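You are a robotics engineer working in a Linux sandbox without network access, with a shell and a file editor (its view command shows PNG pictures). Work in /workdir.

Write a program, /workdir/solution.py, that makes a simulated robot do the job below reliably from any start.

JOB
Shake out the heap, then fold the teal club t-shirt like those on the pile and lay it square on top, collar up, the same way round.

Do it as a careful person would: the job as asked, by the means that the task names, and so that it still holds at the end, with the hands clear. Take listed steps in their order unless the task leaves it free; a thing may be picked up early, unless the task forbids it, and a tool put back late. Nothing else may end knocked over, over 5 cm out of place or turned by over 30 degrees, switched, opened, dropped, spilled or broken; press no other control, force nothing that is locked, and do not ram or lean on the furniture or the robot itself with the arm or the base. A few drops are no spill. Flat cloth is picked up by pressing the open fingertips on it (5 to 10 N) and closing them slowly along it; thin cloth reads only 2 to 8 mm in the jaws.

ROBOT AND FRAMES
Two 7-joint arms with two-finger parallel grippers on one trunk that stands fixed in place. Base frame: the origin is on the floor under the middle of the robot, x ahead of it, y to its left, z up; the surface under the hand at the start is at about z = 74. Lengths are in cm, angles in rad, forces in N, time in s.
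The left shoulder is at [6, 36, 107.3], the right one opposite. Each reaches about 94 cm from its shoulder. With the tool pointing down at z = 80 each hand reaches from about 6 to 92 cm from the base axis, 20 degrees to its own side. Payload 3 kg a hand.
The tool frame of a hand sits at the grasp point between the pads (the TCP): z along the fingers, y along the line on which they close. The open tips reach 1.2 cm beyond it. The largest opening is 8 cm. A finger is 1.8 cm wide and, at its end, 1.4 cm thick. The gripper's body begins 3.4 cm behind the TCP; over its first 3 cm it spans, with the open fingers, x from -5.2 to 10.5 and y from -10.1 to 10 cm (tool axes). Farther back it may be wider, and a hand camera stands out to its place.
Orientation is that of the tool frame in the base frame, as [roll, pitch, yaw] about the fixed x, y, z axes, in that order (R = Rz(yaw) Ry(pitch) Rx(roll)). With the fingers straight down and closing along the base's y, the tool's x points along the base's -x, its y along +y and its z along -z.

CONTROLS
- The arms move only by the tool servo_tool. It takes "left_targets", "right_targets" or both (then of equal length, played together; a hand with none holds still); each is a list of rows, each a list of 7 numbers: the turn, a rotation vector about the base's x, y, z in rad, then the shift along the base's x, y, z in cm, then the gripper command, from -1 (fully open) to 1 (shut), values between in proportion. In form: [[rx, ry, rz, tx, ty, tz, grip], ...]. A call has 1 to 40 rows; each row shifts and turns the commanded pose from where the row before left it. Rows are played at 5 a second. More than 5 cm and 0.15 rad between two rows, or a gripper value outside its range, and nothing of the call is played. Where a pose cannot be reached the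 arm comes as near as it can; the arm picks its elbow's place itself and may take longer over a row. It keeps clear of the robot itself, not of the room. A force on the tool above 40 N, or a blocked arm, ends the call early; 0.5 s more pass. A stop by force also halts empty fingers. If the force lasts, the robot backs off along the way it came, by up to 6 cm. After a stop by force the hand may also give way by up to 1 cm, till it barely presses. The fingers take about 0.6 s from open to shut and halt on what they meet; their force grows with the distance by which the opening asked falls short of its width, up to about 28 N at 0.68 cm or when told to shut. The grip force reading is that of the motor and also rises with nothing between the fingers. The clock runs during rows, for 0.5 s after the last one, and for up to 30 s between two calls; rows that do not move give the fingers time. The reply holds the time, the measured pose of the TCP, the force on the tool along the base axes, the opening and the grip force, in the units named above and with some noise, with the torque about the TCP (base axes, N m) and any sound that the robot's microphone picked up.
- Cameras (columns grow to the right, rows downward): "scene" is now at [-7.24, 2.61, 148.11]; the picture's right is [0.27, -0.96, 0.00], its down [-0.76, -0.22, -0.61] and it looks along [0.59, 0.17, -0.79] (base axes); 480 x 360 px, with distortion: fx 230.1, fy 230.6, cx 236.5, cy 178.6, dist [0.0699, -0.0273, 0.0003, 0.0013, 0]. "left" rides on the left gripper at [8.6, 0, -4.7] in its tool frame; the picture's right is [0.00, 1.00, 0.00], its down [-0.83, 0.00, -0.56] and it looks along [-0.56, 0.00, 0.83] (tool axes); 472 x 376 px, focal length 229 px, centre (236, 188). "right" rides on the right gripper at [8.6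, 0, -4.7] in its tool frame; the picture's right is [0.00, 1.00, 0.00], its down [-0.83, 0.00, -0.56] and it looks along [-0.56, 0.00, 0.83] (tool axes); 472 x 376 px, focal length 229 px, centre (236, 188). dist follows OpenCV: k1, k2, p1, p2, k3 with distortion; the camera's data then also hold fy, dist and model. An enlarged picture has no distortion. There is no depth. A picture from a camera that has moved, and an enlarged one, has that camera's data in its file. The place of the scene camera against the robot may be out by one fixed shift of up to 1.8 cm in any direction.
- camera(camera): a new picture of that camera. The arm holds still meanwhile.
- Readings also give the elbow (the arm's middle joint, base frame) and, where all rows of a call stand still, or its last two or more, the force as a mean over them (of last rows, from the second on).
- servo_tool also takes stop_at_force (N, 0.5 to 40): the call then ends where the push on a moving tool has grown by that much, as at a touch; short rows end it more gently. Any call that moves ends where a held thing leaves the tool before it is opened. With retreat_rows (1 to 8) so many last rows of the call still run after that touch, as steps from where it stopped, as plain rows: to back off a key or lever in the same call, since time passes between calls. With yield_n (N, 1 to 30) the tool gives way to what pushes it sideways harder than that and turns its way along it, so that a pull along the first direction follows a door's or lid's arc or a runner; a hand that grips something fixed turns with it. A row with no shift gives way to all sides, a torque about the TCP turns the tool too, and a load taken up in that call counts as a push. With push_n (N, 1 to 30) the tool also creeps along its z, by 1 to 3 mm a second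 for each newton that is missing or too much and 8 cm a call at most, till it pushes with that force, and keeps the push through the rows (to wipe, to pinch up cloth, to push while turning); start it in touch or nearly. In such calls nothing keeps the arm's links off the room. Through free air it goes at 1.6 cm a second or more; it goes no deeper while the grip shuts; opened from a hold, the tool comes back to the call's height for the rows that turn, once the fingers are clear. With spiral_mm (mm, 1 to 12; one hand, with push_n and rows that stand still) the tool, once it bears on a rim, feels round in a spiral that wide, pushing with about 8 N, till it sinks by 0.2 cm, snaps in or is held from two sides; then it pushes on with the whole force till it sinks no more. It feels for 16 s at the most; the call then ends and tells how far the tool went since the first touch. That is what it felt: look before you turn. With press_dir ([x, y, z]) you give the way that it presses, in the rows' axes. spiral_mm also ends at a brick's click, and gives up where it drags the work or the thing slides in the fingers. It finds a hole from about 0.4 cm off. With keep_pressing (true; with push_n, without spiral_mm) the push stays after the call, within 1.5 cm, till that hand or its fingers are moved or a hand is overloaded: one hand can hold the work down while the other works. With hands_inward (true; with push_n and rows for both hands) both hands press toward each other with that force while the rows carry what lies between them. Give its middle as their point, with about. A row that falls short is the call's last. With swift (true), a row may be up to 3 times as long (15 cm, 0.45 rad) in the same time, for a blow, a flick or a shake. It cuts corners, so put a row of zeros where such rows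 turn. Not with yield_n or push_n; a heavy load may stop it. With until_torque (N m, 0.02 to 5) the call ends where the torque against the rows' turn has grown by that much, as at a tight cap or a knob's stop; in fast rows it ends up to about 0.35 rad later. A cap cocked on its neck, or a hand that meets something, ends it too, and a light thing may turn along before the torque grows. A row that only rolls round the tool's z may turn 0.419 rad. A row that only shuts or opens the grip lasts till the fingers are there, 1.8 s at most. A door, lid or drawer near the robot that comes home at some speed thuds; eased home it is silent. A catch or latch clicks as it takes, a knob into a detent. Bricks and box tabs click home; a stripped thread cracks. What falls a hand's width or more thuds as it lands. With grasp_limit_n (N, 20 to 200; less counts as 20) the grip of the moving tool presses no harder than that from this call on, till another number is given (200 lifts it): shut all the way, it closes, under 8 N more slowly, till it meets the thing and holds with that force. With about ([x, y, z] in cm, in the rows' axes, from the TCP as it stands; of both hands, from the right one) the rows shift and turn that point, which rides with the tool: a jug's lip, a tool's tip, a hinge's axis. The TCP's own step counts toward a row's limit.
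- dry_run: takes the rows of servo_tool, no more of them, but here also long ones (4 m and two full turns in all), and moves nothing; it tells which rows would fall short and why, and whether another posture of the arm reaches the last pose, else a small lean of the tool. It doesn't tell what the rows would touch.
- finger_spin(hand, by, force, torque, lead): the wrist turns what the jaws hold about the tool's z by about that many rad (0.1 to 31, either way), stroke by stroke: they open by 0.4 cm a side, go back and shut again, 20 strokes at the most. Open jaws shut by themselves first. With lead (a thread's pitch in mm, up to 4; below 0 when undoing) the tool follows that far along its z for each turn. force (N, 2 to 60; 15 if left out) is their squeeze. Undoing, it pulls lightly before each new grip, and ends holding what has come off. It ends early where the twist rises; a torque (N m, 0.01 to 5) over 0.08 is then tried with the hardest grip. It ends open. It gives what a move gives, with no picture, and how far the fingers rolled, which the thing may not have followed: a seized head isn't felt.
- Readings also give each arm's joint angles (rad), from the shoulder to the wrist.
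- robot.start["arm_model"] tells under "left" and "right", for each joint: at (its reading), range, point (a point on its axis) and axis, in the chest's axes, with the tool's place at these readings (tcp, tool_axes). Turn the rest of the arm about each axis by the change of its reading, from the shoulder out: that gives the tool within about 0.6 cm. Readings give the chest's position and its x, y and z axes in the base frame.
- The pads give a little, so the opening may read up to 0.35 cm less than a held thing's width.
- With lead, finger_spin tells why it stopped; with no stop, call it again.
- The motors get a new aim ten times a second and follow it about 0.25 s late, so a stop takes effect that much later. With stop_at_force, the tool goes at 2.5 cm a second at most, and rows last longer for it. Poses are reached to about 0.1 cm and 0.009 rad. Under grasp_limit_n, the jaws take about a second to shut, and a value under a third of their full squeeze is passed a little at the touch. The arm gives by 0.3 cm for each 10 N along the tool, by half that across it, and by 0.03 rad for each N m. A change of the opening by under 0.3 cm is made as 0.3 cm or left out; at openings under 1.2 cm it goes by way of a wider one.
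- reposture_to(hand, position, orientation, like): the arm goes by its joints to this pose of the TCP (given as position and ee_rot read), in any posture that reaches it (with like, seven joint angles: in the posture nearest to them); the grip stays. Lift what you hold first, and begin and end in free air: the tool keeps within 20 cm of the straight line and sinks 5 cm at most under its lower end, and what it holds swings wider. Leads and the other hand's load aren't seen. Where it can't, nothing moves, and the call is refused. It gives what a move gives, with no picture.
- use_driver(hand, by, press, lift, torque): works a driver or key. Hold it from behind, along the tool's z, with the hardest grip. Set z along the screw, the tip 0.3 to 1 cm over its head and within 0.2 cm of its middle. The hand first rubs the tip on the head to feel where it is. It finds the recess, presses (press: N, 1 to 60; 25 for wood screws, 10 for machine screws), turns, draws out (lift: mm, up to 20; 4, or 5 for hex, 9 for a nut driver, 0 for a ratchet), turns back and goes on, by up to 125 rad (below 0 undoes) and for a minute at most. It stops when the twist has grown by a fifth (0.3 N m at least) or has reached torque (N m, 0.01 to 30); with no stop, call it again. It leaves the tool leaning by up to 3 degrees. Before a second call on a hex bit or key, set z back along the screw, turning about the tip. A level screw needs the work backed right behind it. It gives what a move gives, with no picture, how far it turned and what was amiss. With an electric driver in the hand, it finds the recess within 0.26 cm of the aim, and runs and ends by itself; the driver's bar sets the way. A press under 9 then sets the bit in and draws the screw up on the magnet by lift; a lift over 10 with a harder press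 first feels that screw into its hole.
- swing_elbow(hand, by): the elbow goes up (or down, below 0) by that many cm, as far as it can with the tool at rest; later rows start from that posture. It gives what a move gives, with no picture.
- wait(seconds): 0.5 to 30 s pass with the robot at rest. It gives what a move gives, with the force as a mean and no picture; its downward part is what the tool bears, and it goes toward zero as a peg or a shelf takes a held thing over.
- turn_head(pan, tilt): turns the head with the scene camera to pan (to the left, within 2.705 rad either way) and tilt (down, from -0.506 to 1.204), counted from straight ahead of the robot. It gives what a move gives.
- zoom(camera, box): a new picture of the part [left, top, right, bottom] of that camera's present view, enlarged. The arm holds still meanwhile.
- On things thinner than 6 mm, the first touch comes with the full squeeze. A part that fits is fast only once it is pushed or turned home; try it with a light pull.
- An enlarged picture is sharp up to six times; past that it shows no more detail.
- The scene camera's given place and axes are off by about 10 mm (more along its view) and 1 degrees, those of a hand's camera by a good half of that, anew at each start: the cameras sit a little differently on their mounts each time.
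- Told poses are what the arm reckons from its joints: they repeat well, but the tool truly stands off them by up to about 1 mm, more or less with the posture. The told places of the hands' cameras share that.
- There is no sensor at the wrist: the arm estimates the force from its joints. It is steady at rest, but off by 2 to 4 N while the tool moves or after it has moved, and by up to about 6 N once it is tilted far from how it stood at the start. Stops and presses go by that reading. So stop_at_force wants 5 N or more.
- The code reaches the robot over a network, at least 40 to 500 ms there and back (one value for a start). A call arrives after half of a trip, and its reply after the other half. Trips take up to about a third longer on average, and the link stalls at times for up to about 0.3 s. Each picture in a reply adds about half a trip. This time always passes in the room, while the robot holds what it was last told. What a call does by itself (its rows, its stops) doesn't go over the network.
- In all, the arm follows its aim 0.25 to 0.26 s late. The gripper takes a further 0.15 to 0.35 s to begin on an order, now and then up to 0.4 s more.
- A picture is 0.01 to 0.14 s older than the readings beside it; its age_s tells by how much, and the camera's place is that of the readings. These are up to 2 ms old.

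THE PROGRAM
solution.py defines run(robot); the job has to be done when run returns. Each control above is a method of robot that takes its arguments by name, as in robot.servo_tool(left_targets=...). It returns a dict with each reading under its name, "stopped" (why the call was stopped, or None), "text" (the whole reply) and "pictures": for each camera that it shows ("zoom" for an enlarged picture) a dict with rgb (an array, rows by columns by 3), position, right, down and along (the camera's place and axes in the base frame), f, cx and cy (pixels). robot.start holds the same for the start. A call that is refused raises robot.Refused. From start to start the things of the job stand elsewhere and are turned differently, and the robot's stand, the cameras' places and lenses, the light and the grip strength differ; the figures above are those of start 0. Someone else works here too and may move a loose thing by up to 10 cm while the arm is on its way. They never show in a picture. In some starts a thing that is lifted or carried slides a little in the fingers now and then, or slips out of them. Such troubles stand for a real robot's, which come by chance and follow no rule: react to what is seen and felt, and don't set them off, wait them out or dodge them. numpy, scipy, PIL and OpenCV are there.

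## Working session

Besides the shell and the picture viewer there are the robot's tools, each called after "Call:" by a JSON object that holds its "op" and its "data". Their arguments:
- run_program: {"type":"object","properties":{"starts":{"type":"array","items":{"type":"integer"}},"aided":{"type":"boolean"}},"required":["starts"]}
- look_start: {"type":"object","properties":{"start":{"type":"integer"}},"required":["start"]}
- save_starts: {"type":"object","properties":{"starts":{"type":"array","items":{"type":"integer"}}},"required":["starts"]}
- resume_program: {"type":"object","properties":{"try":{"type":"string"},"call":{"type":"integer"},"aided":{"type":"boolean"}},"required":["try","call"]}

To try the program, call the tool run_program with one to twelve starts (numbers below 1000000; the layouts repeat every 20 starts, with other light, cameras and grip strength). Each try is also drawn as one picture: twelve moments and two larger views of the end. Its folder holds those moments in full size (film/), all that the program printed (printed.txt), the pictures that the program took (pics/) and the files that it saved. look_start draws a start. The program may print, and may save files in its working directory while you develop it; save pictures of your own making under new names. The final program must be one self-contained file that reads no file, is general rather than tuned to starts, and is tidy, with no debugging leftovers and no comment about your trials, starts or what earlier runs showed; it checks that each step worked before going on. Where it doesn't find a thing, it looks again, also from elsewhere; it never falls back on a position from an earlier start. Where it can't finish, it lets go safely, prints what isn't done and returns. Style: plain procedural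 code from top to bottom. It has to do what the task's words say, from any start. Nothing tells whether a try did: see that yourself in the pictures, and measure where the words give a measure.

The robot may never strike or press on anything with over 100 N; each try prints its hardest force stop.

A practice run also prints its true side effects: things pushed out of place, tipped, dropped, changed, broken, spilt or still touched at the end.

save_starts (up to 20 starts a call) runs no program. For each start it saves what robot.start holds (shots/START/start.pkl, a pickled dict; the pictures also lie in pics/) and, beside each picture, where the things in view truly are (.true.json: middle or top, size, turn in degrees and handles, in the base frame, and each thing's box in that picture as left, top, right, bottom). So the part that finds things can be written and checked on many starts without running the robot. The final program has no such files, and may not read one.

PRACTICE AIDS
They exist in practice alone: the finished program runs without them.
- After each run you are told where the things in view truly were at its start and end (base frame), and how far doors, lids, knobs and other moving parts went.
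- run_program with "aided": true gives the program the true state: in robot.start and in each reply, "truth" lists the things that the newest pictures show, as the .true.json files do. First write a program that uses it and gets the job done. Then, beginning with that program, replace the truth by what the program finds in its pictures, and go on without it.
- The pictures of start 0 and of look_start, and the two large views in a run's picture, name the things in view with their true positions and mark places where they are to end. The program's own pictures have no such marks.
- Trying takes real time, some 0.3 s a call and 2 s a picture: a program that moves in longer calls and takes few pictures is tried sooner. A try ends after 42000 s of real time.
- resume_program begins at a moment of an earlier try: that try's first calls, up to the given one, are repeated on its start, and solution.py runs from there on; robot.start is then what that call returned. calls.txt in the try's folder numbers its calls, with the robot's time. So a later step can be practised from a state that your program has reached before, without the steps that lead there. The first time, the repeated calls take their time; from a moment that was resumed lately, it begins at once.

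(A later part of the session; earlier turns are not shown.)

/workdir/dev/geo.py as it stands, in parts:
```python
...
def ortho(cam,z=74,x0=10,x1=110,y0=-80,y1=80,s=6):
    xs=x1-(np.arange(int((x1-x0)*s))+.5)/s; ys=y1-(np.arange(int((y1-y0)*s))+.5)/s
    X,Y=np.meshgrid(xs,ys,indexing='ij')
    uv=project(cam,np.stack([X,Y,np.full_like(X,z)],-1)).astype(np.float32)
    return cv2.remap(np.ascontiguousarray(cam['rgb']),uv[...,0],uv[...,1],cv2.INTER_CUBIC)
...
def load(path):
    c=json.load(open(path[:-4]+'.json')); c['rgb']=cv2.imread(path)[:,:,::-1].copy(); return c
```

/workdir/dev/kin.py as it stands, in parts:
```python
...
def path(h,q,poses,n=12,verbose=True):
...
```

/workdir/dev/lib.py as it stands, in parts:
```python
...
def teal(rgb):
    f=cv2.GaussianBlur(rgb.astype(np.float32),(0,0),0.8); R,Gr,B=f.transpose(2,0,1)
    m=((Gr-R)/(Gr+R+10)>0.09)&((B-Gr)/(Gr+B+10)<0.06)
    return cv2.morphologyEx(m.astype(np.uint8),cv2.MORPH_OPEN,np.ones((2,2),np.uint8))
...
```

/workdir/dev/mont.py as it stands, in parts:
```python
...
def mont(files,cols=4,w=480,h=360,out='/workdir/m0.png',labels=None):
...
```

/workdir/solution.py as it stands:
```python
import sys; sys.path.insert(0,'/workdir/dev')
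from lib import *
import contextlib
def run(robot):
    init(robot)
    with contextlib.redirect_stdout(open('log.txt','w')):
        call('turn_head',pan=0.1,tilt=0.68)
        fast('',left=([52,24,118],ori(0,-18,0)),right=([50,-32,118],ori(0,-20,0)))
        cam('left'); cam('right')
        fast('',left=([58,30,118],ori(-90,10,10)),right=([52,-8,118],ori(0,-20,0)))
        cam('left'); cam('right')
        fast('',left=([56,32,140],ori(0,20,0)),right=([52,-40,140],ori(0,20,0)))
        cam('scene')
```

```bash
cd /workdir; cat dev/kin.py; cat dev/mont.py; ls runs/005_start*/ runs/005_start*/pics | head -150; cat shots/0/pics/000_scene.true.json 2>/dev/null || ls -R shots/0
```

```text
import numpy as np, pickle
from scipy.spatial.transform import Rotation as Rot
AM=pickle.load(open('/workdir/shots/0/start.pkl','rb'))['arm_model']
CH=np.array([0,0,107.3])
def rod(a,t):
    K=np.array([[0,-a[2],a[1]],[a[2],0,-a[0]],[-a[1],a[0],0]]); return np.eye(3)+np.sin(t)*K+(1-np.cos(t))*K@K
def fk(h,q):
    m=AM[h]; R=np.eye(3); t=np.zeros(3); P=[];A=[]
    for i in range(7):
        a=np.array(m['axis'][i]); a/=np.linalg.norm(a); p=np.array(m['point'][i])
        P.append(R@p+t+CH); A.append(R@a)
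        Ri=rod(a,q[i]-m['at'][i]); t=t+R@(p-Ri@p); R=R@Ri
    return R@np.array(m['tcp'])+t+CH, R@np.array(m['tool_axes']).T, np.array(P), np.array(A)
def ik(h,p,R,q0,it=60):
    q=np.array(q0,float); lo,hi=np.array(AM[h]['range']).T
    for _ in range(it):
        x,Rx,P,A=fk(h,q)
        e=np.r_[(p-x)/30,Rot.from_matrix(R@Rx.T).as_rotvec()]
        if np.linalg.norm(e)<2e-3: break
        J=np.vstack([np.cross(A,x-P).T/30,A.T])
        mid=(lo+hi)/2; u=(q-mid)/(hi-lo)*2
        g=-0.15*u**5
        Ji=J.T@np.linalg.inv(J@J.T+2e-3*np.eye(6))
        dq=Ji@e+(np.eye(7)-Ji@J)@g*min(1,np.linalg.norm(e)*10)
        q=np.clip(q+dq/max(1,np.abs(dq).max()/.3),lo,hi)
    x,Rx,P,A=fk(h,q)
    return q,np.linalg.norm(p-x),np.linalg.norm(Rot.from_matrix(R@Rx.T).as_rotvec())
DOWN=np.diag([-1.,1,-1])
def tool(az=0,el=0,roll=0):
    """el: 0 down, 90 level; az: heading of the fingers; roll about own z (deg)"""
    return rod([0,0,1],np.radians(az))@rod([0,1,0],-np.radians(el))@DOWN@rod([0,0,1],np.radians(roll))
def path(h,q,poses,n=12,verbose=True):
    for p,R in poses:
        p0,R0,_,_=fk(h,q); rv=Rot.from_matrix(R@R0.T).as_rotvec(); worst=0; ymax=-99
        for s in np.linspace(0,1,n+1)[1:]:
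            q,e,er=ik(h,p0+s*(np.array(p)-p0),Rot.from_rotvec(rv*s).as_matrix()@R0,q); worst=max(worst,e+er*30)
            ymax=max(ymax,np.abs(fk(h,q)[2][:,1]).max())
        P=fk(h,q)[2]
        if verbose: print(h,np.round(p),'err %.1f end %.1f'%(worst,e+er*30),'q',np.round(q,2),'elbow',P[3].round(),'wrist',P[4].round(),'ymax',round(ymax))
    return q
def ori(yaw,lx=0,ly=0):
    v=np.radians([ly,-lx,0.]); n=np.linalg.norm(v)
    return (rod(v/n,n) if n>0 else np.eye(3))@rod([0,0,1],np.radians(yaw))@DOWN
import sys,glob,cv2,numpy as np,os
def mont(files,cols=4,w=480,h=360,out='/workdir/m0.png',labels=None):
    ims=[]
    for i,f in enumerate(files):
        im=cv2.imread(f) if isinstance(f,str) else f.copy()
        s=min(w/im.shape[1],h/im.shape[0]); im=cv2.resize(im,None,fx=s,fy=s,interpolation=cv2.INTER_AREA if s<1 else cv2.INTER_CUBIC)
        c=np.zeros((h,w,3),np.uint8); c[:im.shape[0],:im.shape[1]]=im[:h,:w]
        t=labels[i] if labels else (f.split('/')[-3].split('_')[-1]+' '+os.path.basename(f)[:-4] if isinstance(f,str) else '')
        cv2.putText(c,t,(3,14),0,.5,(0,0,255),1); ims.append(c)
    while len(ims)%cols: ims.append(np.zeros((h,w,3),np.uint8))
    cv2.imwrite(out,np.vstack([np.hstack(ims[i:i+cols]) for i in range(0,len(ims),cols)]))
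if __name__=='__main__':
    cols,w=int(sys.argv[1]),int(sys.argv[2]); mont(sys.argv[3:],cols,w,w*3//4)
runs/005_start0/:
calls.txt
film
film.png
pics
printed.txt
solution.py

runs/005_start0/pics:
000_left.json
000_left.png
000_right.json
000_right.png
000_scene.json
000_scene.png
008_scene.json
008_scene.png
009_right.json
009_right.png
011_right.json
011_right.png
015_scene.json
015_scene.png
016_zoom.json
016_zoom.png
017_zoom.json
017_zoom.png
019_scene.json
019_scene.png
020_left.json
020_left.png
022_left.json
022_left.png
025_left.json
025_left.png
027_scene.json
027_scene.png
029_scene.json
029_scene.png
030_zoom.json
030_zoom.png
031_zoom.json
031_zoom.png
032_zoom.json
032_zoom.png

runs/005_start1/:
calls.txt
film
film.png
pics
printed.txt
solution.py

runs/005_start1/pics:
000_left.json
000_left.png
000_right.json
000_right.png
000_scene.json
000_scene.png
008_scene.json
008_scene.png
009_right.json
009_right.png
011_right.json
011_right.png
015_scene.json
015_scene.png
016_zoom.json
016_zoom.png
017_zoom.json
017_zoom.png
019_scene.json
019_scene.png
020_left.json
020_left.png
022_left.json
022_left.png
025_left.json
025_left.png
028_scene.json
028_scene.png
030_scene.json
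030_scene.png
031_zoom.json
031_zoom.png
032_zoom.json
032_zoom.png
033_zoom.json
033_zoom.png

runs/005_start2/:
calls.txt
film
film.png
pics
printed.txt
solution.py

runs/005_start2/pics:
000_left.json
000_left.png
000_right.json
000_right.png
000_scene.json
000_scene.png
008_scene.json
008_scene.png
009_right.json
009_right.png
012_right.json
012_right.png
016_scene.json
016_scene.png
017_zoom.json
017_zoom.png
018_zoom.json
018_zoom.png
021_scene.json
021_scene.png
022_left.json
022_left.png
024_left.json
024_left.png
027_left.json
027_left.png
029_scene.json
029_scene.png
031_scene.json
031_scene.png
032_zoom.json
032_zoom.png
033_zoom.json
033_zoom.png
034_zoom.json
034_zoom.png

runs/005_start3/:
calls.txt
film
film.png
pics
printed.txt
solution.py

runs/005_start3/pics:
000_left.json
000_left.png
000_right.json
{"time_s": 0.0, "things": [{"name": "teal club t-shirt", "centre": [47.5, 8.2, 78.4], "corners": [[57.1, 2.0, 74.3], [52.6, 23.2, 74.7], [36.0, 14.2, 75.0], [41.9, 0.0, 80.1]], "top_z": 88.4, "own_corners": [[56.7, 9.8, 74.3], [46.6, 6.2, 74.2], [54.3, 21.4, 75.2], [54.9, 2.9, 74.1]], "lies_open": 0.12, "neck": [36.3, 10.3, 74.4], "box": [231, 155, 290, 209]}, {"name": "folded club t-shirt", "centre": [51.4, -33.0, 76.9], "size": [28.6, 37.2, 2.0], "yaw": -84.0, "tilt": 0, "foot_top_z": [76.0, 77.9], "box": [335, 160, 441, 251]}, {"name": "folded club t-shirt", "centre": [52.3, -33.4, 74.9], "size": [28.6, 37.2, 2.0], "yaw": -85.0, "tilt": 0, "foot_top_z": [73.6, 76.2], "box": [336, 174, 437, 255]}, {"name": "yellow cloth", "centre": [79.0, -33.2, 76.6], "corners": [[88.3, -29.4, 75.2], [79.5, -19.3, 74.2], [72.1, -35.7, 75.8], [83.3, -43.1, 75.6]], "top_z": 81.9, "own_corners": [[76.8, -33.4, 74.1], [83.3, -43.1, 75.6], [84.5, -24.4, 76.0], [79.5, -19.3,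 74.2]], "lies_open": 0.21, "box": [338, 132, 398, 161]}]}
```

View /workdir/start0/pics/000_scene.png

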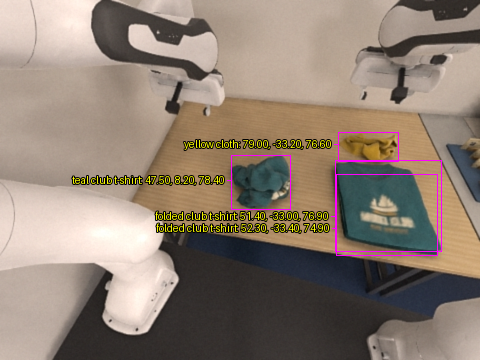

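View /workdir/runs/005_start1/film.png

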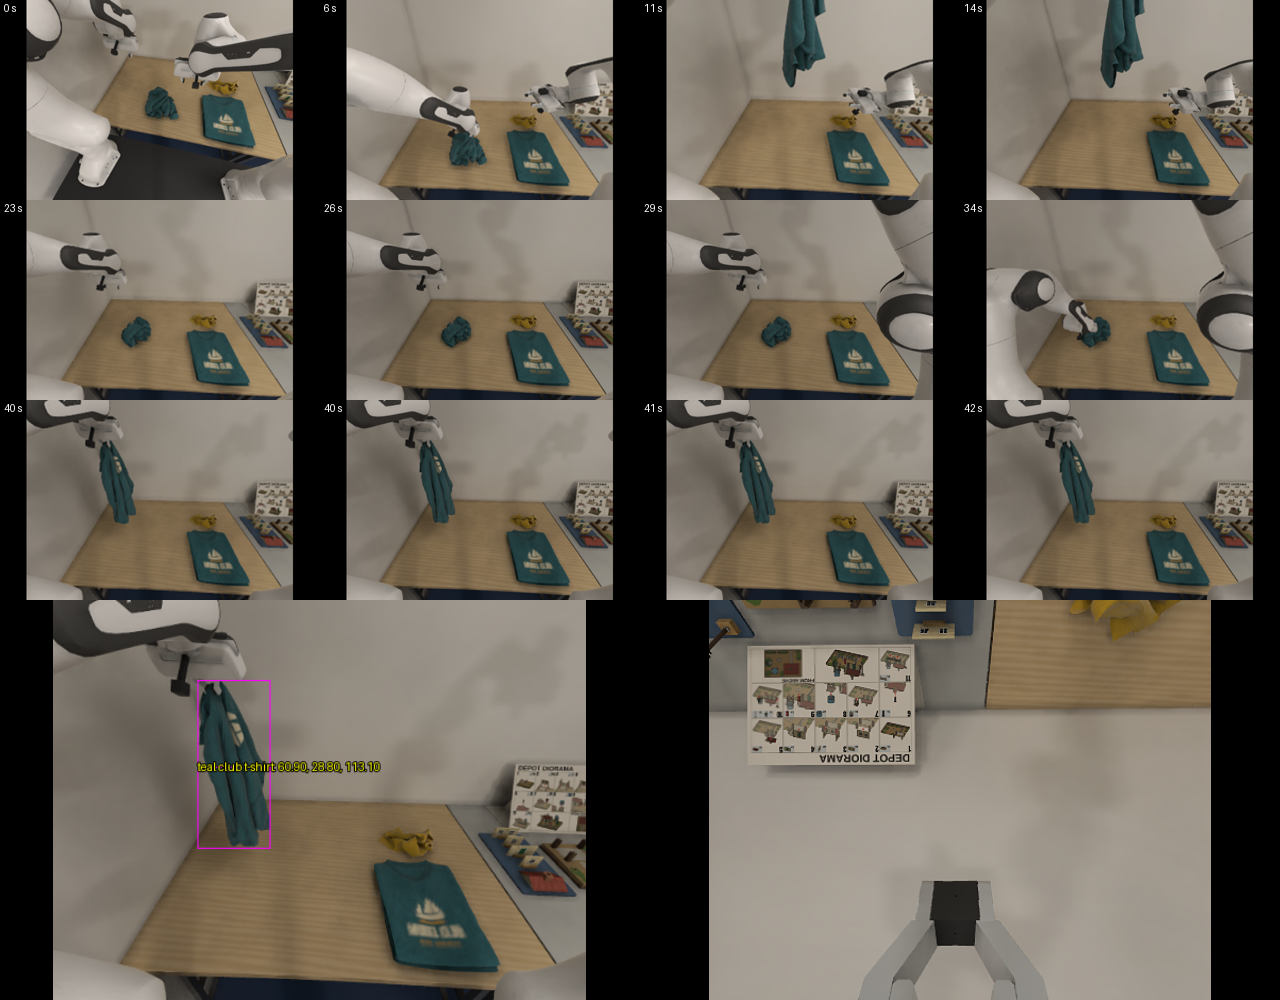

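```bash
cd /workdir; cat runs/005_start1/solution.py; cat runs/005_start1/printed.txt | cut -c1-220 | grep -v '^     [lr] ' | head -90
```

```text
import sys; sys.path.insert(0,'/workdir/dev')
from lib import *
import geo
def run(robot):
    init(robot); print('begin',time.time())
    heap=[t for t in robot.start['truth'] if 'teal' in t['name']][0]['centre']
    call('turn_head',pan=0.05,tilt=0.62)
    move('ready',left=[([heap[0],heap[1],100],tool(-30)),([heap[0],heap[1],95],tool(-30))],right=[([52,-25,110],tool(90,10)),([52,-25,112],tool(95,80))])
    move('grab',left=[([heap[0],heap[1],81],None),([heap[0],heap[1],80.9],None,1),([heap[0],heap[1],80.8],None,1),([heap[0],heap[1],80.7],None,1)])
    fast('hang',left=[([55,5,130],tool(-32,20)),([52,3,162],tool(-35,60))],right=([52,-24,112],tool(95,90)))
    shake('left')
    cs=cam('scene'); cr=cam('right'); a=pose('left')[0]
    p1=lowest(cs,a); p2=lowest(cr,a); tip=meet(cs,p1,cr,p2); print('tip',p1,p2,tip)
    tip[2]=p2[2]
    t=tip+[0,0.5,2.0]
    move('reach',right=[(t+[1,-12,0],None),(t,None),(t+[0,.1,0],None,1),(t+[0,.2,0],None,1),(t+[0,.3,0],None,1)])
    cam('right')
    fast('swap',step=8,left=[([58,15,135],tool(-22,30)),([58,17,133],None,-1),([58,19,131],None,-1),([58,20,130],None,-1),([58,32,115],tool(-5,10))],
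         right=[([54,-12,135],tool(70,75)),([54,-12,140],None),([54,-12,145],None),([52,-12,150],tool(60,80)),([48,-5,175],tool(40,90))])
    shake('right')
    cs=cam('scene'); a=pose('right')[0]; tip=lowest(cs,a); print('tip',tip); L=a[2]-tip[2]
    zoom('scene',[140,0,380,180]); zoom('scene',[140,130,380,310])
    z0=min(172,74+L-2)
    fast('trail',step=8,right=[([47,15,z0+2],tool(52,85)),([48,15,z0-8],None),([52,-15,z0-40],tool(30,45))],left=[(None,None),(None,None),([50,30,105],tool(0,0))])
    cs=cam('scene'); cl=cam('left')
    im=geo.ortho(cs,74.5,20,100,-12,50,4); m=teal(im); m=cv2.morphologyEx(m,cv2.MORPH_OPEN,np.ones((3,3),np.uint8))
    n,lab,st,_=cv2.connectedComponentsWithStats(m); rr,cc=np.nonzero(lab==1+st[1:,4].argmax())
    P=np.c_[100-(rr+.5)/4,50-(cc+.5)/4]; a=pose('right')[0][:2]; d=P@np.array([-.1,1]); e=P[d>d.max()-.7].mean(0)
    u=P[np.linalg.norm(P-e,axis=1)<5].mean(0)-e; u/=np.linalg.norm(u); g=e+1.8*u; print('end',e,u)
    move('down',left=[([*g,85],tool(0,0),0.0),([*g,75.9],None)])
    cam('left')
    pinch(['left'])
    cam('left')
    D=L-4
    fast('stretch',step=8,left=[([56,25,105],tool(0,10)),([60,30,138],tool(-8,25))],right=[([56,-25,130],tool(15,35)),([60,30-D+6,138],tool(0,25))])
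    cam('scene')
    move('taut',step=2,right=([60,30-D-3,138],None))
    cam('scene'); zoom('scene',[60,0,300,180]); zoom('scene',[240,0,480,180]); zoom('scene',[140,100,380,280])
    print('end',time.time())
begin 1798977786.1062472
[1] turn_head  real 1 t 1.3 
     TRUE [[33.3, 10.8, 74.3], [43.7, 13.6, 74.2], [34.8, -0.9, 75.2], [35.7, 17.6, 74.1]] neck [53.6, 8.7, 74.4] open 0.12 top 88.4
[2] servo_tool ready rows 21 real 4 t 6.1 
     TRUE [[33.3, 10.8, 74.3], [43.7, 13.6, 74.2], [34.8, -0.9, 75.2], [35.7, 17.6, 74.1]] neck [53.6, 8.7, 74.4] open 0.12 top 88.4
[3] servo_tool grab rows 7 real 42 t 8.7 
     TRUE [[33.3, 10.8, 74.3], [43.7, 13.7, 74.1], [34.8, -1.0, 75.1], [35.7, 17.6, 74.1]] neck [53.7, 8.7, 74.4] open 0.12 top 85.2
[4] servo_tool hang rows 10 real 64 t 11.4 
     TRUE [[46.9, -1.3, 135.6], [51.6, 0.2, 146.6], [54.7, -5.4, 132.3], [47.5, 8.0, 123.2]] neck [58.9, 6.3, 128.1] open 0.09 top 168.0
[5] servo_tool shake rows 8 real 60 t 14.3 
     TRUE [[46.4, -1.4, 135.5], [51.3, 0.3, 146.5], [54.4, -4.7, 131.9], [46.7, 8.4, 123.1]] neck [57.8, 7.6, 127.9] open 0.09 top 167.9
[6] camera scene real 3 t 14.3 
     TRUE [[46.8, -1.8, 135.6], [51.1, 0.2, 146.6], [54.4, -4.9, 132.0], [46.8, 8.3, 123.2]] neck [57.9, 7.3, 127.9] open 0.09 top 168.0
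[7] camera right real 5 t 14.3 
     TRUE [[46.7, -1.8, 135.6], [51.2, 0.2, 146.6], [54.4, -5.0, 132.0], [46.8, 7.9, 123.1]] neck [58.1, 7.3, 127.9] open 0.09 top 168.0
tip [ 51.84164041   7.15078148 119.01209677] [ 49.93459157   3.04054508 121.00342466] [ 49.16126432   6.33595661 121.71305789]
[8] servo_tool reach rows 11 real 87 t 18.8 
     TRUE [[46.7, -1.6, 135.6], [51.3, 0.3, 146.6], [54.5, -4.6, 131.9], [46.6, 8.8, 123.2]] neck [57.9, 7.7, 128.1] open 0.09 top 168.0
[9] camera right real 4 t 18.8 
     TRUE [[46.7, -1.6, 135.6], [51.3, 0.3, 146.6], [54.5, -4.6, 131.9], [46.6, 8.8, 123.2]] neck [58.0, 7.7, 128.0] open 0.09 top 168.0
[10] servo_tool swap rows 11 real 62 t 22.5 
     TRUE [[52.6, 12.7, 74.2], [57.3, 17.9, 74.2], [63.1, 11.1, 74.1], [48.0, 23.1, 74.1]] neck [60.1, 24.8, 74.4] open 0.12 top 84.6
[11] servo_tool shake rows 8 real 9 t 26.2 
     TRUE [[52.6, 12.7, 74.2], [57.3, 17.9, 74.2], [63.1, 11.1, 74.1], [48.0, 23.1, 74.1]] neck [60.1, 24.8, 74.4] open 0.12 top 84.6
[12] camera scene real 1 t 26.2 
     TRUE [[52.6, 12.7, 74.2], [57.3, 17.9, 74.2], [63.1, 11.1, 74.1], [48.0, 23.1, 74.1]] neck [60.1, 24.8, 74.4] open 0.12 top 84.6
tip [48.35025938 -1.23953656 72.62066832]
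[13] zoom scene real 1 t 26.2 
     TRUE [[52.6, 12.7, 74.2], [57.3, 17.9, 74.2], [63.1, 11.1, 74.1], [48.0, 23.1, 74.1]] neck [60.1, 24.8, 74.4] open 0.12 top 84.6
[14] zoom scene real 1 t 26.2 
     TRUE [[52.6, 12.7, 74.2], [57.3, 17.9, 74.2], [63.1, 11.1, 74.1], [48.0, 23.1, 74.1]] neck [60.1, 24.8, 74.4] open 0.12 top 84.6
[15] servo_tool trail rows 11 real 2 t 28.6 
     TRUE [[52.6, 12.7, 74.2], [57.3, 17.9, 74.2], [63.1, 11.1, 74.1], [48.0, 23.1, 74.1]] neck [60.1, 24.8, 74.4] open 0.12 top 84.6
[16] camera scene real 1 t 28.6 
     TRUE [[52.6, 12.7, 74.2], [57.3, 17.9, 74.2], [63.1, 11.1, 74.1], [48.0, 23.1, 74.1]] neck [60.1, 24.8, 74.4] open 0.12 top 84.6
[17] camera left real 1 t 28.6 
     TRUE [[52.6, 12.7, 74.2], [57.3, 17.9, 74.2], [63.1, 11.1, 74.1], [48.0, 23.1, 74.1]] neck [60.1, 24.8, 74.4] open 0.12 top 84.6
end [54.81839623 30.82311321] [ 0.06996531 -0.99754942]
[18] servo_tool down rows 10 real 20 t 31.6 
     TRUE [[52.6, 12.6, 74.2], [57.4, 17.8, 74.2], [63.2, 11.1, 74.1], [48.0, 23.2, 74.1]] neck [60.4, 24.6, 74.2] open 0.12 top 84.0
[19] camera left real 3 t 31.6 
     TRUE [[52.6, 12.6, 74.2], [57.4, 17.8, 74.2], [63.2, 11.1, 74.1], [48.0, 23.1, 74.1]] neck [60.4, 24.6, 74.2] open 0.12 top 84.0
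[20] servo_tool pinch rows 7 real 66 t 34.3 
     TRUE [[52.6, 12.6, 74.2], [57.4, 17.9, 74.2], [63.2, 11.1, 74.1], [47.9, 23.6, 74.1]] neck [60.5, 24.6, 74.2] open 0.12 top 83.9
[21] camera left real 4 t 34.3 
     TRUE [[52.6, 12.6, 74.2], [57.4, 17.9, 74.2], [63.2, 11.1, 74.1], [47.9, 23.6, 74.1]] neck [60.5, 24.6, 74.2] open 0.12 top 83.9
[22] servo_tool stretch rows 13 real 104 t 39.5 
     TRUE [[53.7, 31.6, 93.0], [64.0, 37.1, 80.0], [61.4, 20.7, 92.6], [62.3, 35.1, 126.2]] neck [66.2, 30.0, 118.3] open 0.09 top 139.5
[23] camera scene real 2 t 39.5 
     TRUE [[53.7, 32.4, 93.0], [63.8, 38.0, 80.2], [62.1, 21.6, 92.4], [62.2, 35.1, 126.2]] neck [66.2, 30.5, 118.3] open 0.08 top 139.5
[24] servo_tool taut rows 5 real 16 t 41.4 
     TRUE [[53.4, 31.0, 92.9], [63.3, 37.1, 80.0], [61.9, 21.4, 92.5], [62.2, 35.0, 126.1]] neck [66.1, 30.4, 118.3] open 0.08 top 139.4
[25] camera scene real 2 t 41.4 
     TRUE [[53.4, 30.8, 93.0], [63.5, 36.5, 79.9], [61.7, 21.2, 92.5], [62.2, 35.0, 126.1]] neck [66.1, 30.3, 118.2] open 0.08 top 139.4
[26] zoom scene real 2 t 41.4 
     TRUE [[53.5, 30.8, 92.9], [63.6, 36.5, 79.9], [61.5, 21.0, 92.5], [62.2, 35.0, 126.1]] neck [66.1, 30.1, 118.2] open 0.08 top 139.4
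[27] zoom scene real 2 t 41.4 
     TRUE [[53.6, 30.9, 92.9], [63.8, 36.5, 79.9], [61.6, 21.0, 92.5], [62.2, 35.0, 126.1]] neck [66.1, 30.2, 118.2] open 0.08 top 139.4
[28] zoom scene real 2 t 41.4 
     TRUE [[53.6, 31.1, 92.9], [63.7, 36.9, 80.0], [61.9, 21.3, 92.5], [62.2, 35.0, 126.1]] neck [66.1, 30.3, 118.3] open 0.08 top 139.4
end 1798978358.1355484
```

```bash
cd /workdir; cat > dev/t1.py <<'E'
import sys; sys.path.insert(0,'dev')
import glob,json,numpy as np,cv2,geo,lib
from mont import mont
ims=[]
for s in (3,7,8,9,13,14,17,19):
    tr=json.load(open(f'shots/{s}/pics/000_scene.true.json'))['things']
    pile=[t for t in tr if 'folded' in t['name']]; top=max(pile,key=lambda t:t['centre'][2])
    fs=sorted(glob.glob(f'runs/007_start{s}/pics/*_right.png'))[1:]
    out=[]
    for f in fs:
        c=geo.load(f); x,y=top['centre'][:2]
        im=geo.ortho(c,77.9,x-25,x+25,y-25,y+25,8)
        g=im.astype(float); m=lib.teal(im)
        hull=cv2.convexHull(np.argwhere(m[40:-40,60:-60])[:,::-1].astype(np.int32)+[60,40]); ins=cv2.erode(cv2.fillPoly(np.zeros_like(m),[hull],1),np.ones((41,41),np.uint8))
        w=np.clip(g[...,0]-np.median(g[...,0][ins>0])-25,0,40)*ins
        r,cc=np.indices(w.shape); px=25-((r*w).sum()/w.sum()+.5)/8; py=25-((cc*w).sum()/w.sum()+.5)/8
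        t=np.radians(top['yaw']+90); out.append((round(px*np.cos(t)+py*np.sin(t),2),round(-px*np.sin(t)+py*np.cos(t),2)))
        box=cv2.boxPoints(((200,200),(28.6*8,37.2*8),-(top['yaw']+90))).astype(np.int32)
        im=cv2.polylines(im.copy(),[box],True,(255,0,0),1)
        if f==fs[0]: ims.append(im[...,::-1])
    print(s,[(float(a),float(b)) for a,b in out])
mont(ims,4,400,400)
for s in range(20):
    tr=json.load(open(f'shots/{s}/pics/000_scene.true.json'))['things']
    pile=[t for t in tr if 'folded' in t['name']]; top=max(pile,key=lambda t:t['centre'][2])
    t=np.radians(top['yaw']+90); c=np.array(top['centre'][:2])+17*np.array([np.cos(t),np.sin(t)])+12*np.array([-np.sin(t),np.cos(t)])
    print(s,len(pile),top['centre'],top['size'],top['yaw'],c.round(1),np.linalg.norm(c-[6,36]).round(1))
E
python3 dev/t1.py
```

```text
3 [(-8.23, -0.0), (-8.2, 0.23)]
7 [(-7.35, -0.34), (-7.3, -0.03)]
8 [(-7.89, -0.64), (-7.84, -0.57)]
9 [(-7.68, 0.46), (-7.52, 0.92)]
13 [(-7.63, -0.75), (-7.29, -0.57)]
14 [(-7.51, -0.23), (-7.38, -0.33)]
17 [(-7.36, -0.54), (-7.55, -0.85)]
19 [(-7.1, -0.02), (-6.99, 0.41)]
0 2 [51.4, -33.0, 76.9] [28.6, 37.2, 2.0] -84.0 [ 67.1 -19.3] 82.4
1 2 [44.1, -32.3, 76.9] [28.6, 37.2, 2.0] -89.0 [ 60.9 -20. ] 78.4
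2 2 [51.0, -31.9, 76.9] [28.6, 37.2, 2.0] -84.0 [ 66.7 -18.2] 81.3
3 2 [49.4, -29.4, 76.9] [28.6, 37.2, 2.0] -81.0 [ 64.3 -14.9] 77.4
4 1 [47.8, -32.8, 76.9] [28.6, 37.2, 2.0] -87.0 [ 64.1 -19.9] 80.7
5 2 [47.5, -34.3, 76.9] [28.6, 37.2, 2.0] -88.0 [ 64.1 -21.7] 81.9
6 2 [48.5, -34.4, 76.9] [28.6, 37.2, 2.0] -83.0 [ 63.9 -20.4] 80.8
7 2 [45.7, -34.2, 76.9] [28.6, 37.2, 2.0] -87.0 [ 62.  -21.3] 80.2
8 2 [45.8, -35.2, 76.9] [28.6, 37.2, 2.0] -96.0 [ 64. -25.] 84.2
9 2 [44.4, -34.1, 76.9] [28.6, 37.2, 2.0] -95.0 [ 62.4 -23.6] 82.1
10 2 [42.5, -40.0, 76.9] [28.6, 37.2, 2.0] -94.0 [ 60.3 -29.2] 84.9
11 2 [47.3, -32.8, 76.9] [28.6, 37.2, 2.0] -85.0 [ 63.2 -19.4] 79.6
12 2 [48.0, -33.5, 76.9] [28.6, 37.2, 2.0] -85.0 [ 63.9 -20.1] 80.6
13 2 [46.1, -38.5, 76.9] [28.6, 37.2, 2.0] -91.0 [ 63.3 -26.8] 85.0
14 2 [47.5, -32.5, 76.9] [28.6, 37.2, 2.0] -87.0 [ 63.8 -19.6] 80.3Traceback (most recent call last):
  File "/workdir/dev/t1.py", line 25, in <module>
    pile=[t for t in tr if 'folded' in t['name']]; top=max(pile,key=lambda t:t['centre'][2])
                                                       ~~~^^^^^^^^^^^^^^^^^^^^^^^^^^^^^^^^^^
ValueError: max() iterable argument is empty
```

View /workdir/m0.png

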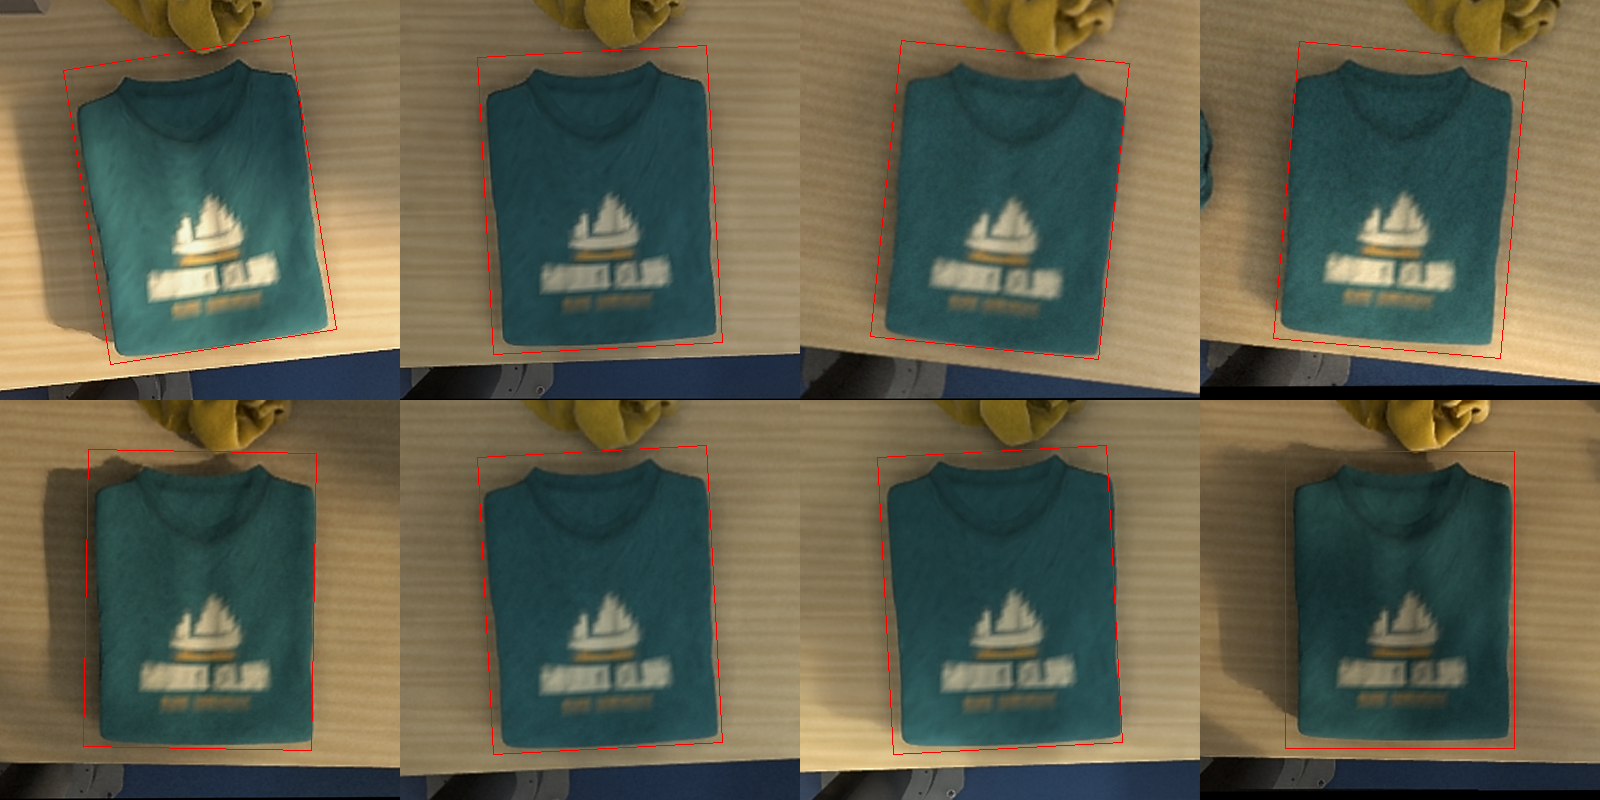

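```bash
cd /workdir; cat > dev/t2.py <<'E'
import sys; sys.path.insert(0,'dev')
import glob,json,numpy as np,cv2,geo,lib
from mont import mont
ims=[]
for s in (3,7,8,9):
    tr=json.load(open(f'shots/{s}/pics/000_scene.true.json'))['things']
    t=[t for t in tr if 'teal' in t['name']][0]
    c=geo.load(sorted(glob.glob(f'runs/007_start{s}/pics/*_right.png'))[2]); x,y=t['centre'][:2]
    ims.append(geo.ortho(c,79,x-20,x+20,y-20,y+20,10)[...,::-1])
for s in (0,2,3):
    fs=sorted(glob.glob(f'runs/005_start{s}/pics/*_left.png'))
    ims+=fs[1:4]; ims.append(sorted(glob.glob(f'runs/005_start{s}/pics/*_scene.png'))[-2])
mont(ims,4,400,320)
E
python3 dev/t2.py; for s in 0 2 3; do grep -A3 -E 'shake|pinch|stretch' runs/005_start$s/printed.txt | cut -c1-130 | grep -v '^--'; done
```

```text
[5] servo_tool shake rows 8 real 57 t 14.2 
     l [ 52.1   3.  161.9] w 0.81 F [-0.2, -2.0, -3.0] elb [  9.  33. 140.] q [ 0.26 -0.13  0.3   1.21  0.07  1.02 -0.03]
     r [ 52.  -24.1 112. ] w 8.01 F [-1.3, 2.1, -2.2] elb [ 15. -38. 139.] q [ 0.27  0.03 -0.49  2.3   1.36  1.8  -2.36]
     TRUE [[62.0, 5.3, 142.1], [56.7, -2.0, 149.9], [59.8, -0.2, 132.7], [61.5, -1.3, 129.6]] neck [50.5, -2.9, 130.4] open 0.08 t
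[11] servo_tool shake rows 8 real 46 t 24.0 
     l [ 57.9  32.  115. ] w 8.01 F [-0.5, 0.3, -1.9] elb [  7.  36. 140.] q [ 0.03 -0.23  0.04  2.17  0.01  1.02 -0.02]
     r [ 48.1  -5.  175. ] w 0.44 F [-0.8, 0.5, -2.5] elb [  6. -32. 140.] q [-0.02 -0.21  0.5   1.22  0.44  0.56 -0.28]
     TRUE [[48.5, -9.8, 124.6], [42.8, 0.8, 107.9], [40.9, -6.0, 129.0], [48.1, -4.6, 169.9]] neck [50.3, -4.6, 163.1] open 0.08 t
[20] servo_tool pinch rows 7 real 62 t 35.5 
     l [46.2 20.2 76.1] w 0.44 F [2.1, -1.8, 6.5] elb [ 25.  31. 133.] q [ 0.23  0.4   0.1   2.58 -0.23  0.16  0.55]
     r [ 51.9 -15.  102. ] w 0.42 F [-0.2, -0.6, -0.6] elb [ 10. -33. 140.] q [ 0.66 -0.11 -0.05  2.43  2.06 -0.07 -2.01]
     TRUE [[49.8, 13.2, 74.2], [42.3, 17.4, 74.1], [43.1, 10.8, 74.1], [51.2, -16.7, 95.6]] neck [53.5, -14.7, 88.7] open 0.2 top 
[22] servo_tool stretch rows 9 real 57 t 39.3 
     l [ 59.7  29.8 137.8] w 0.44 F [-0.9, -7.0, -2.3] elb [  7.  36. 140.] q [ 0.06 -0.24  0.04  1.68  0.02  1.28 -0.04]
     r [ 60.  -29.9 138.2] w 0.44 F [-0.4, 6.3, -2.4] elb [  6. -33. 140.] q [-0.3  -0.25  0.35  1.67  0.06  1.27  0.06]
     TRUE [[67.0, 19.1, 114.1], [62.2, 31.7, 121.8], [66.0, 6.0, 103.7], [60.6, -32.1, 130.3]] neck [62.5, -24.5, 124.6] open 0.17
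[5] servo_tool shake rows 8 real 59 t 14.9 
     l [ 52.   3. 162.] w 0.9 F [2.2, -0.6, -3.4] elb [  9.  33. 140.] q [ 0.23 -0.14  0.33  1.21  0.08  1.02 -0.02]
     r [ 52. -24. 112.] w 8.0 F [0.6, -1.2, 0.7] elb [ 15. -37. 139.] q [ 0.44  0.04 -0.66  2.3   1.37  1.81 -2.36]
     TRUE [[60.9, 5.7, 143.4], [56.7, -0.7, 151.3], [58.0, 0.2, 133.3], [62.0, 0.0, 131.1]] neck [52.7, -4.8, 131.3] open 0.08 top
[11] servo_tool shake rows 8 real 39 t 31.3 
     l [ 58.   31.9 115. ] w 8.0 F [0.1, -2.2, 0.4] elb [  7.  35. 140.] q [ 0.   -0.22  0.07  2.16  0.02  1.03 -0.03]
     r [ 48.  -5. 175.] w 0.22 F [-0.5, -1.5, -1.7] elb [  7. -33. 140.] q [ 0.16 -0.2   0.37  1.22  0.34  0.56 -0.22]
     TRUE [[48.8, -7.5, 110.2], [52.3, 3.3, 97.4], [53.5, -10.9, 124.3], [51.0, -7.6, 153.3]] neck [51.7, -8.9, 162.5] open 0.09 t
[20] servo_tool pinch rows 7 real 34 t 45.4 
     l [43.9 27.  76. ] w 0.25 F [-1.1, -4.1, 4.9] elb [ 24.  33. 134.] q [ 0.12  0.35  0.06  2.7  -0.22  0.08  0.39]
     r [ 51.9 -15.   98.4] w 0.22 F [-1.3, 0.0, -1.7] elb [ 12. -32. 139.] q [-0.14 -0.04  0.68  2.39  2.46  0.01 -2.43]
     TRUE [[48.2, 13.2, 74.2], [47.7, 15.0, 74.1], [53.1, 9.5, 74.1], [51.8, -9.2, 75.8]] neck [51.3, -13.8, 84.6] open 0.22 top 9
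[22] servo_tool stretch rows 10 real 42 t 49.2 
     l [ 59.9  30.1 137.9] w 0.25 F [0.0, -4.4, -2.9] elb [  7.  35. 140.] q [ 0.02 -0.24  0.07  1.68  0.04  1.27 -0.05]
     r [ 60.  -26.2 138. ] w 0.26 F [0.0, 2.5, -0.6] elb [  7. -30. 139.] q [-0.65 -0.3   0.7   1.65  0.17  1.28  0.05]
     TRUE [[63.2, 20.0, 91.8], [69.9, 31.9, 116.2], [57.5, 15.1, 109.5], [67.4, -23.0, 113.1]] neck [57.3, -17.9, 128.1] open 0.17
[5] servo_tool shake rows 8 real 55 t 14.3 
     l [ 52.1   3.  162. ] w 0.68 F [-1.8, 1.5, -7.2] elb [  8.  32. 140.] q [ 0.05 -0.15  0.48  1.23  0.13  1.   -0.06]
     r [ 52. -24. 112.] w 8.0 F [-0.5, 1.8, 0.9] elb [ 15. -38. 139.] q [ 0.26  0.03 -0.48  2.3   1.36  1.8  -2.36]
     TRUE [[44.7, -0.1, 134.8], [54.7, -5.1, 136.8], [59.6, 3.1, 121.2], [49.2, 8.7, 120.9]] neck [56.6, 4.4, 126.1] open 0.08 top
[11] servo_tool shake rows 8 real 32 t 24.6 
     l [ 58.   31.8 115.1] w 7.96 F [-1.4, -0.8, -0.9] elb [  7.  34. 140.] q [-0.14 -0.23  0.21  2.16  0.06  1.03 -0.05]
     r [ 48.   -5.  175.1] w 0.23 F [-1.0, 1.8, 1.6] elb [  7. -32. 140.] q [-0.01 -0.21  0.5   1.21  0.42  0.56 -0.26]
     TRUE [[48.8, -5.1, 121.0], [41.9, -3.1, 97.6], [52.9, -5.4, 105.9], [49.3, -3.9, 176.5]] neck [54.9, -10.3, 140.3] open 0.09 
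[20] servo_tool pinch rows 7 real 105 t 38.9 
     l [50.9 26.8 75.5] w 0.13 F [-0.7, -2.5, 8.0] elb [ 27.  35. 132.] q [-0.03  0.46  0.17  2.48 -0.31  0.22  0.42]
     r [ 52.  -14.9 112.3] w 0.23 F [-0.9, 1.4, 0.9] elb [ -0. -34. 139.] q [ 0.13 -0.41  0.39  2.62  0.87  0.17 -0.77]
     TRUE [[46.6, 10.2, 74.9], [50.0, 24.2, 74.1], [51.3, 22.4, 74.1], [54.0, -13.9, 112.3]] neck [49.6, -12.1, 75.2] open 0.22 to
[22] servo_tool stretch rows 9 real 42 t 42.2 
     l [ 59.9  30.1 137.6] w 0.0 F [-1.4, 0.5, -2.6] elb [  6.  35. 140.] q [-0.12 -0.24  0.18  1.69  0.07  1.26 -0.07]
     r [ 60.  -40.2 138. ] w 0.23 F [1.6, 0.0, -0.8] elb [  7. -33. 140.] q [-0.52 -0.26  0.35  1.68  0.16  1.28 -0.17]
     TRUE [[53.9, -26.7, 84.0], [57.2, -10.1, 74.2], [59.3, -14.8, 78.0], [62.0, -40.2, 137.2]] neck [61.1, -41.4, 99.2] open 0.16
```

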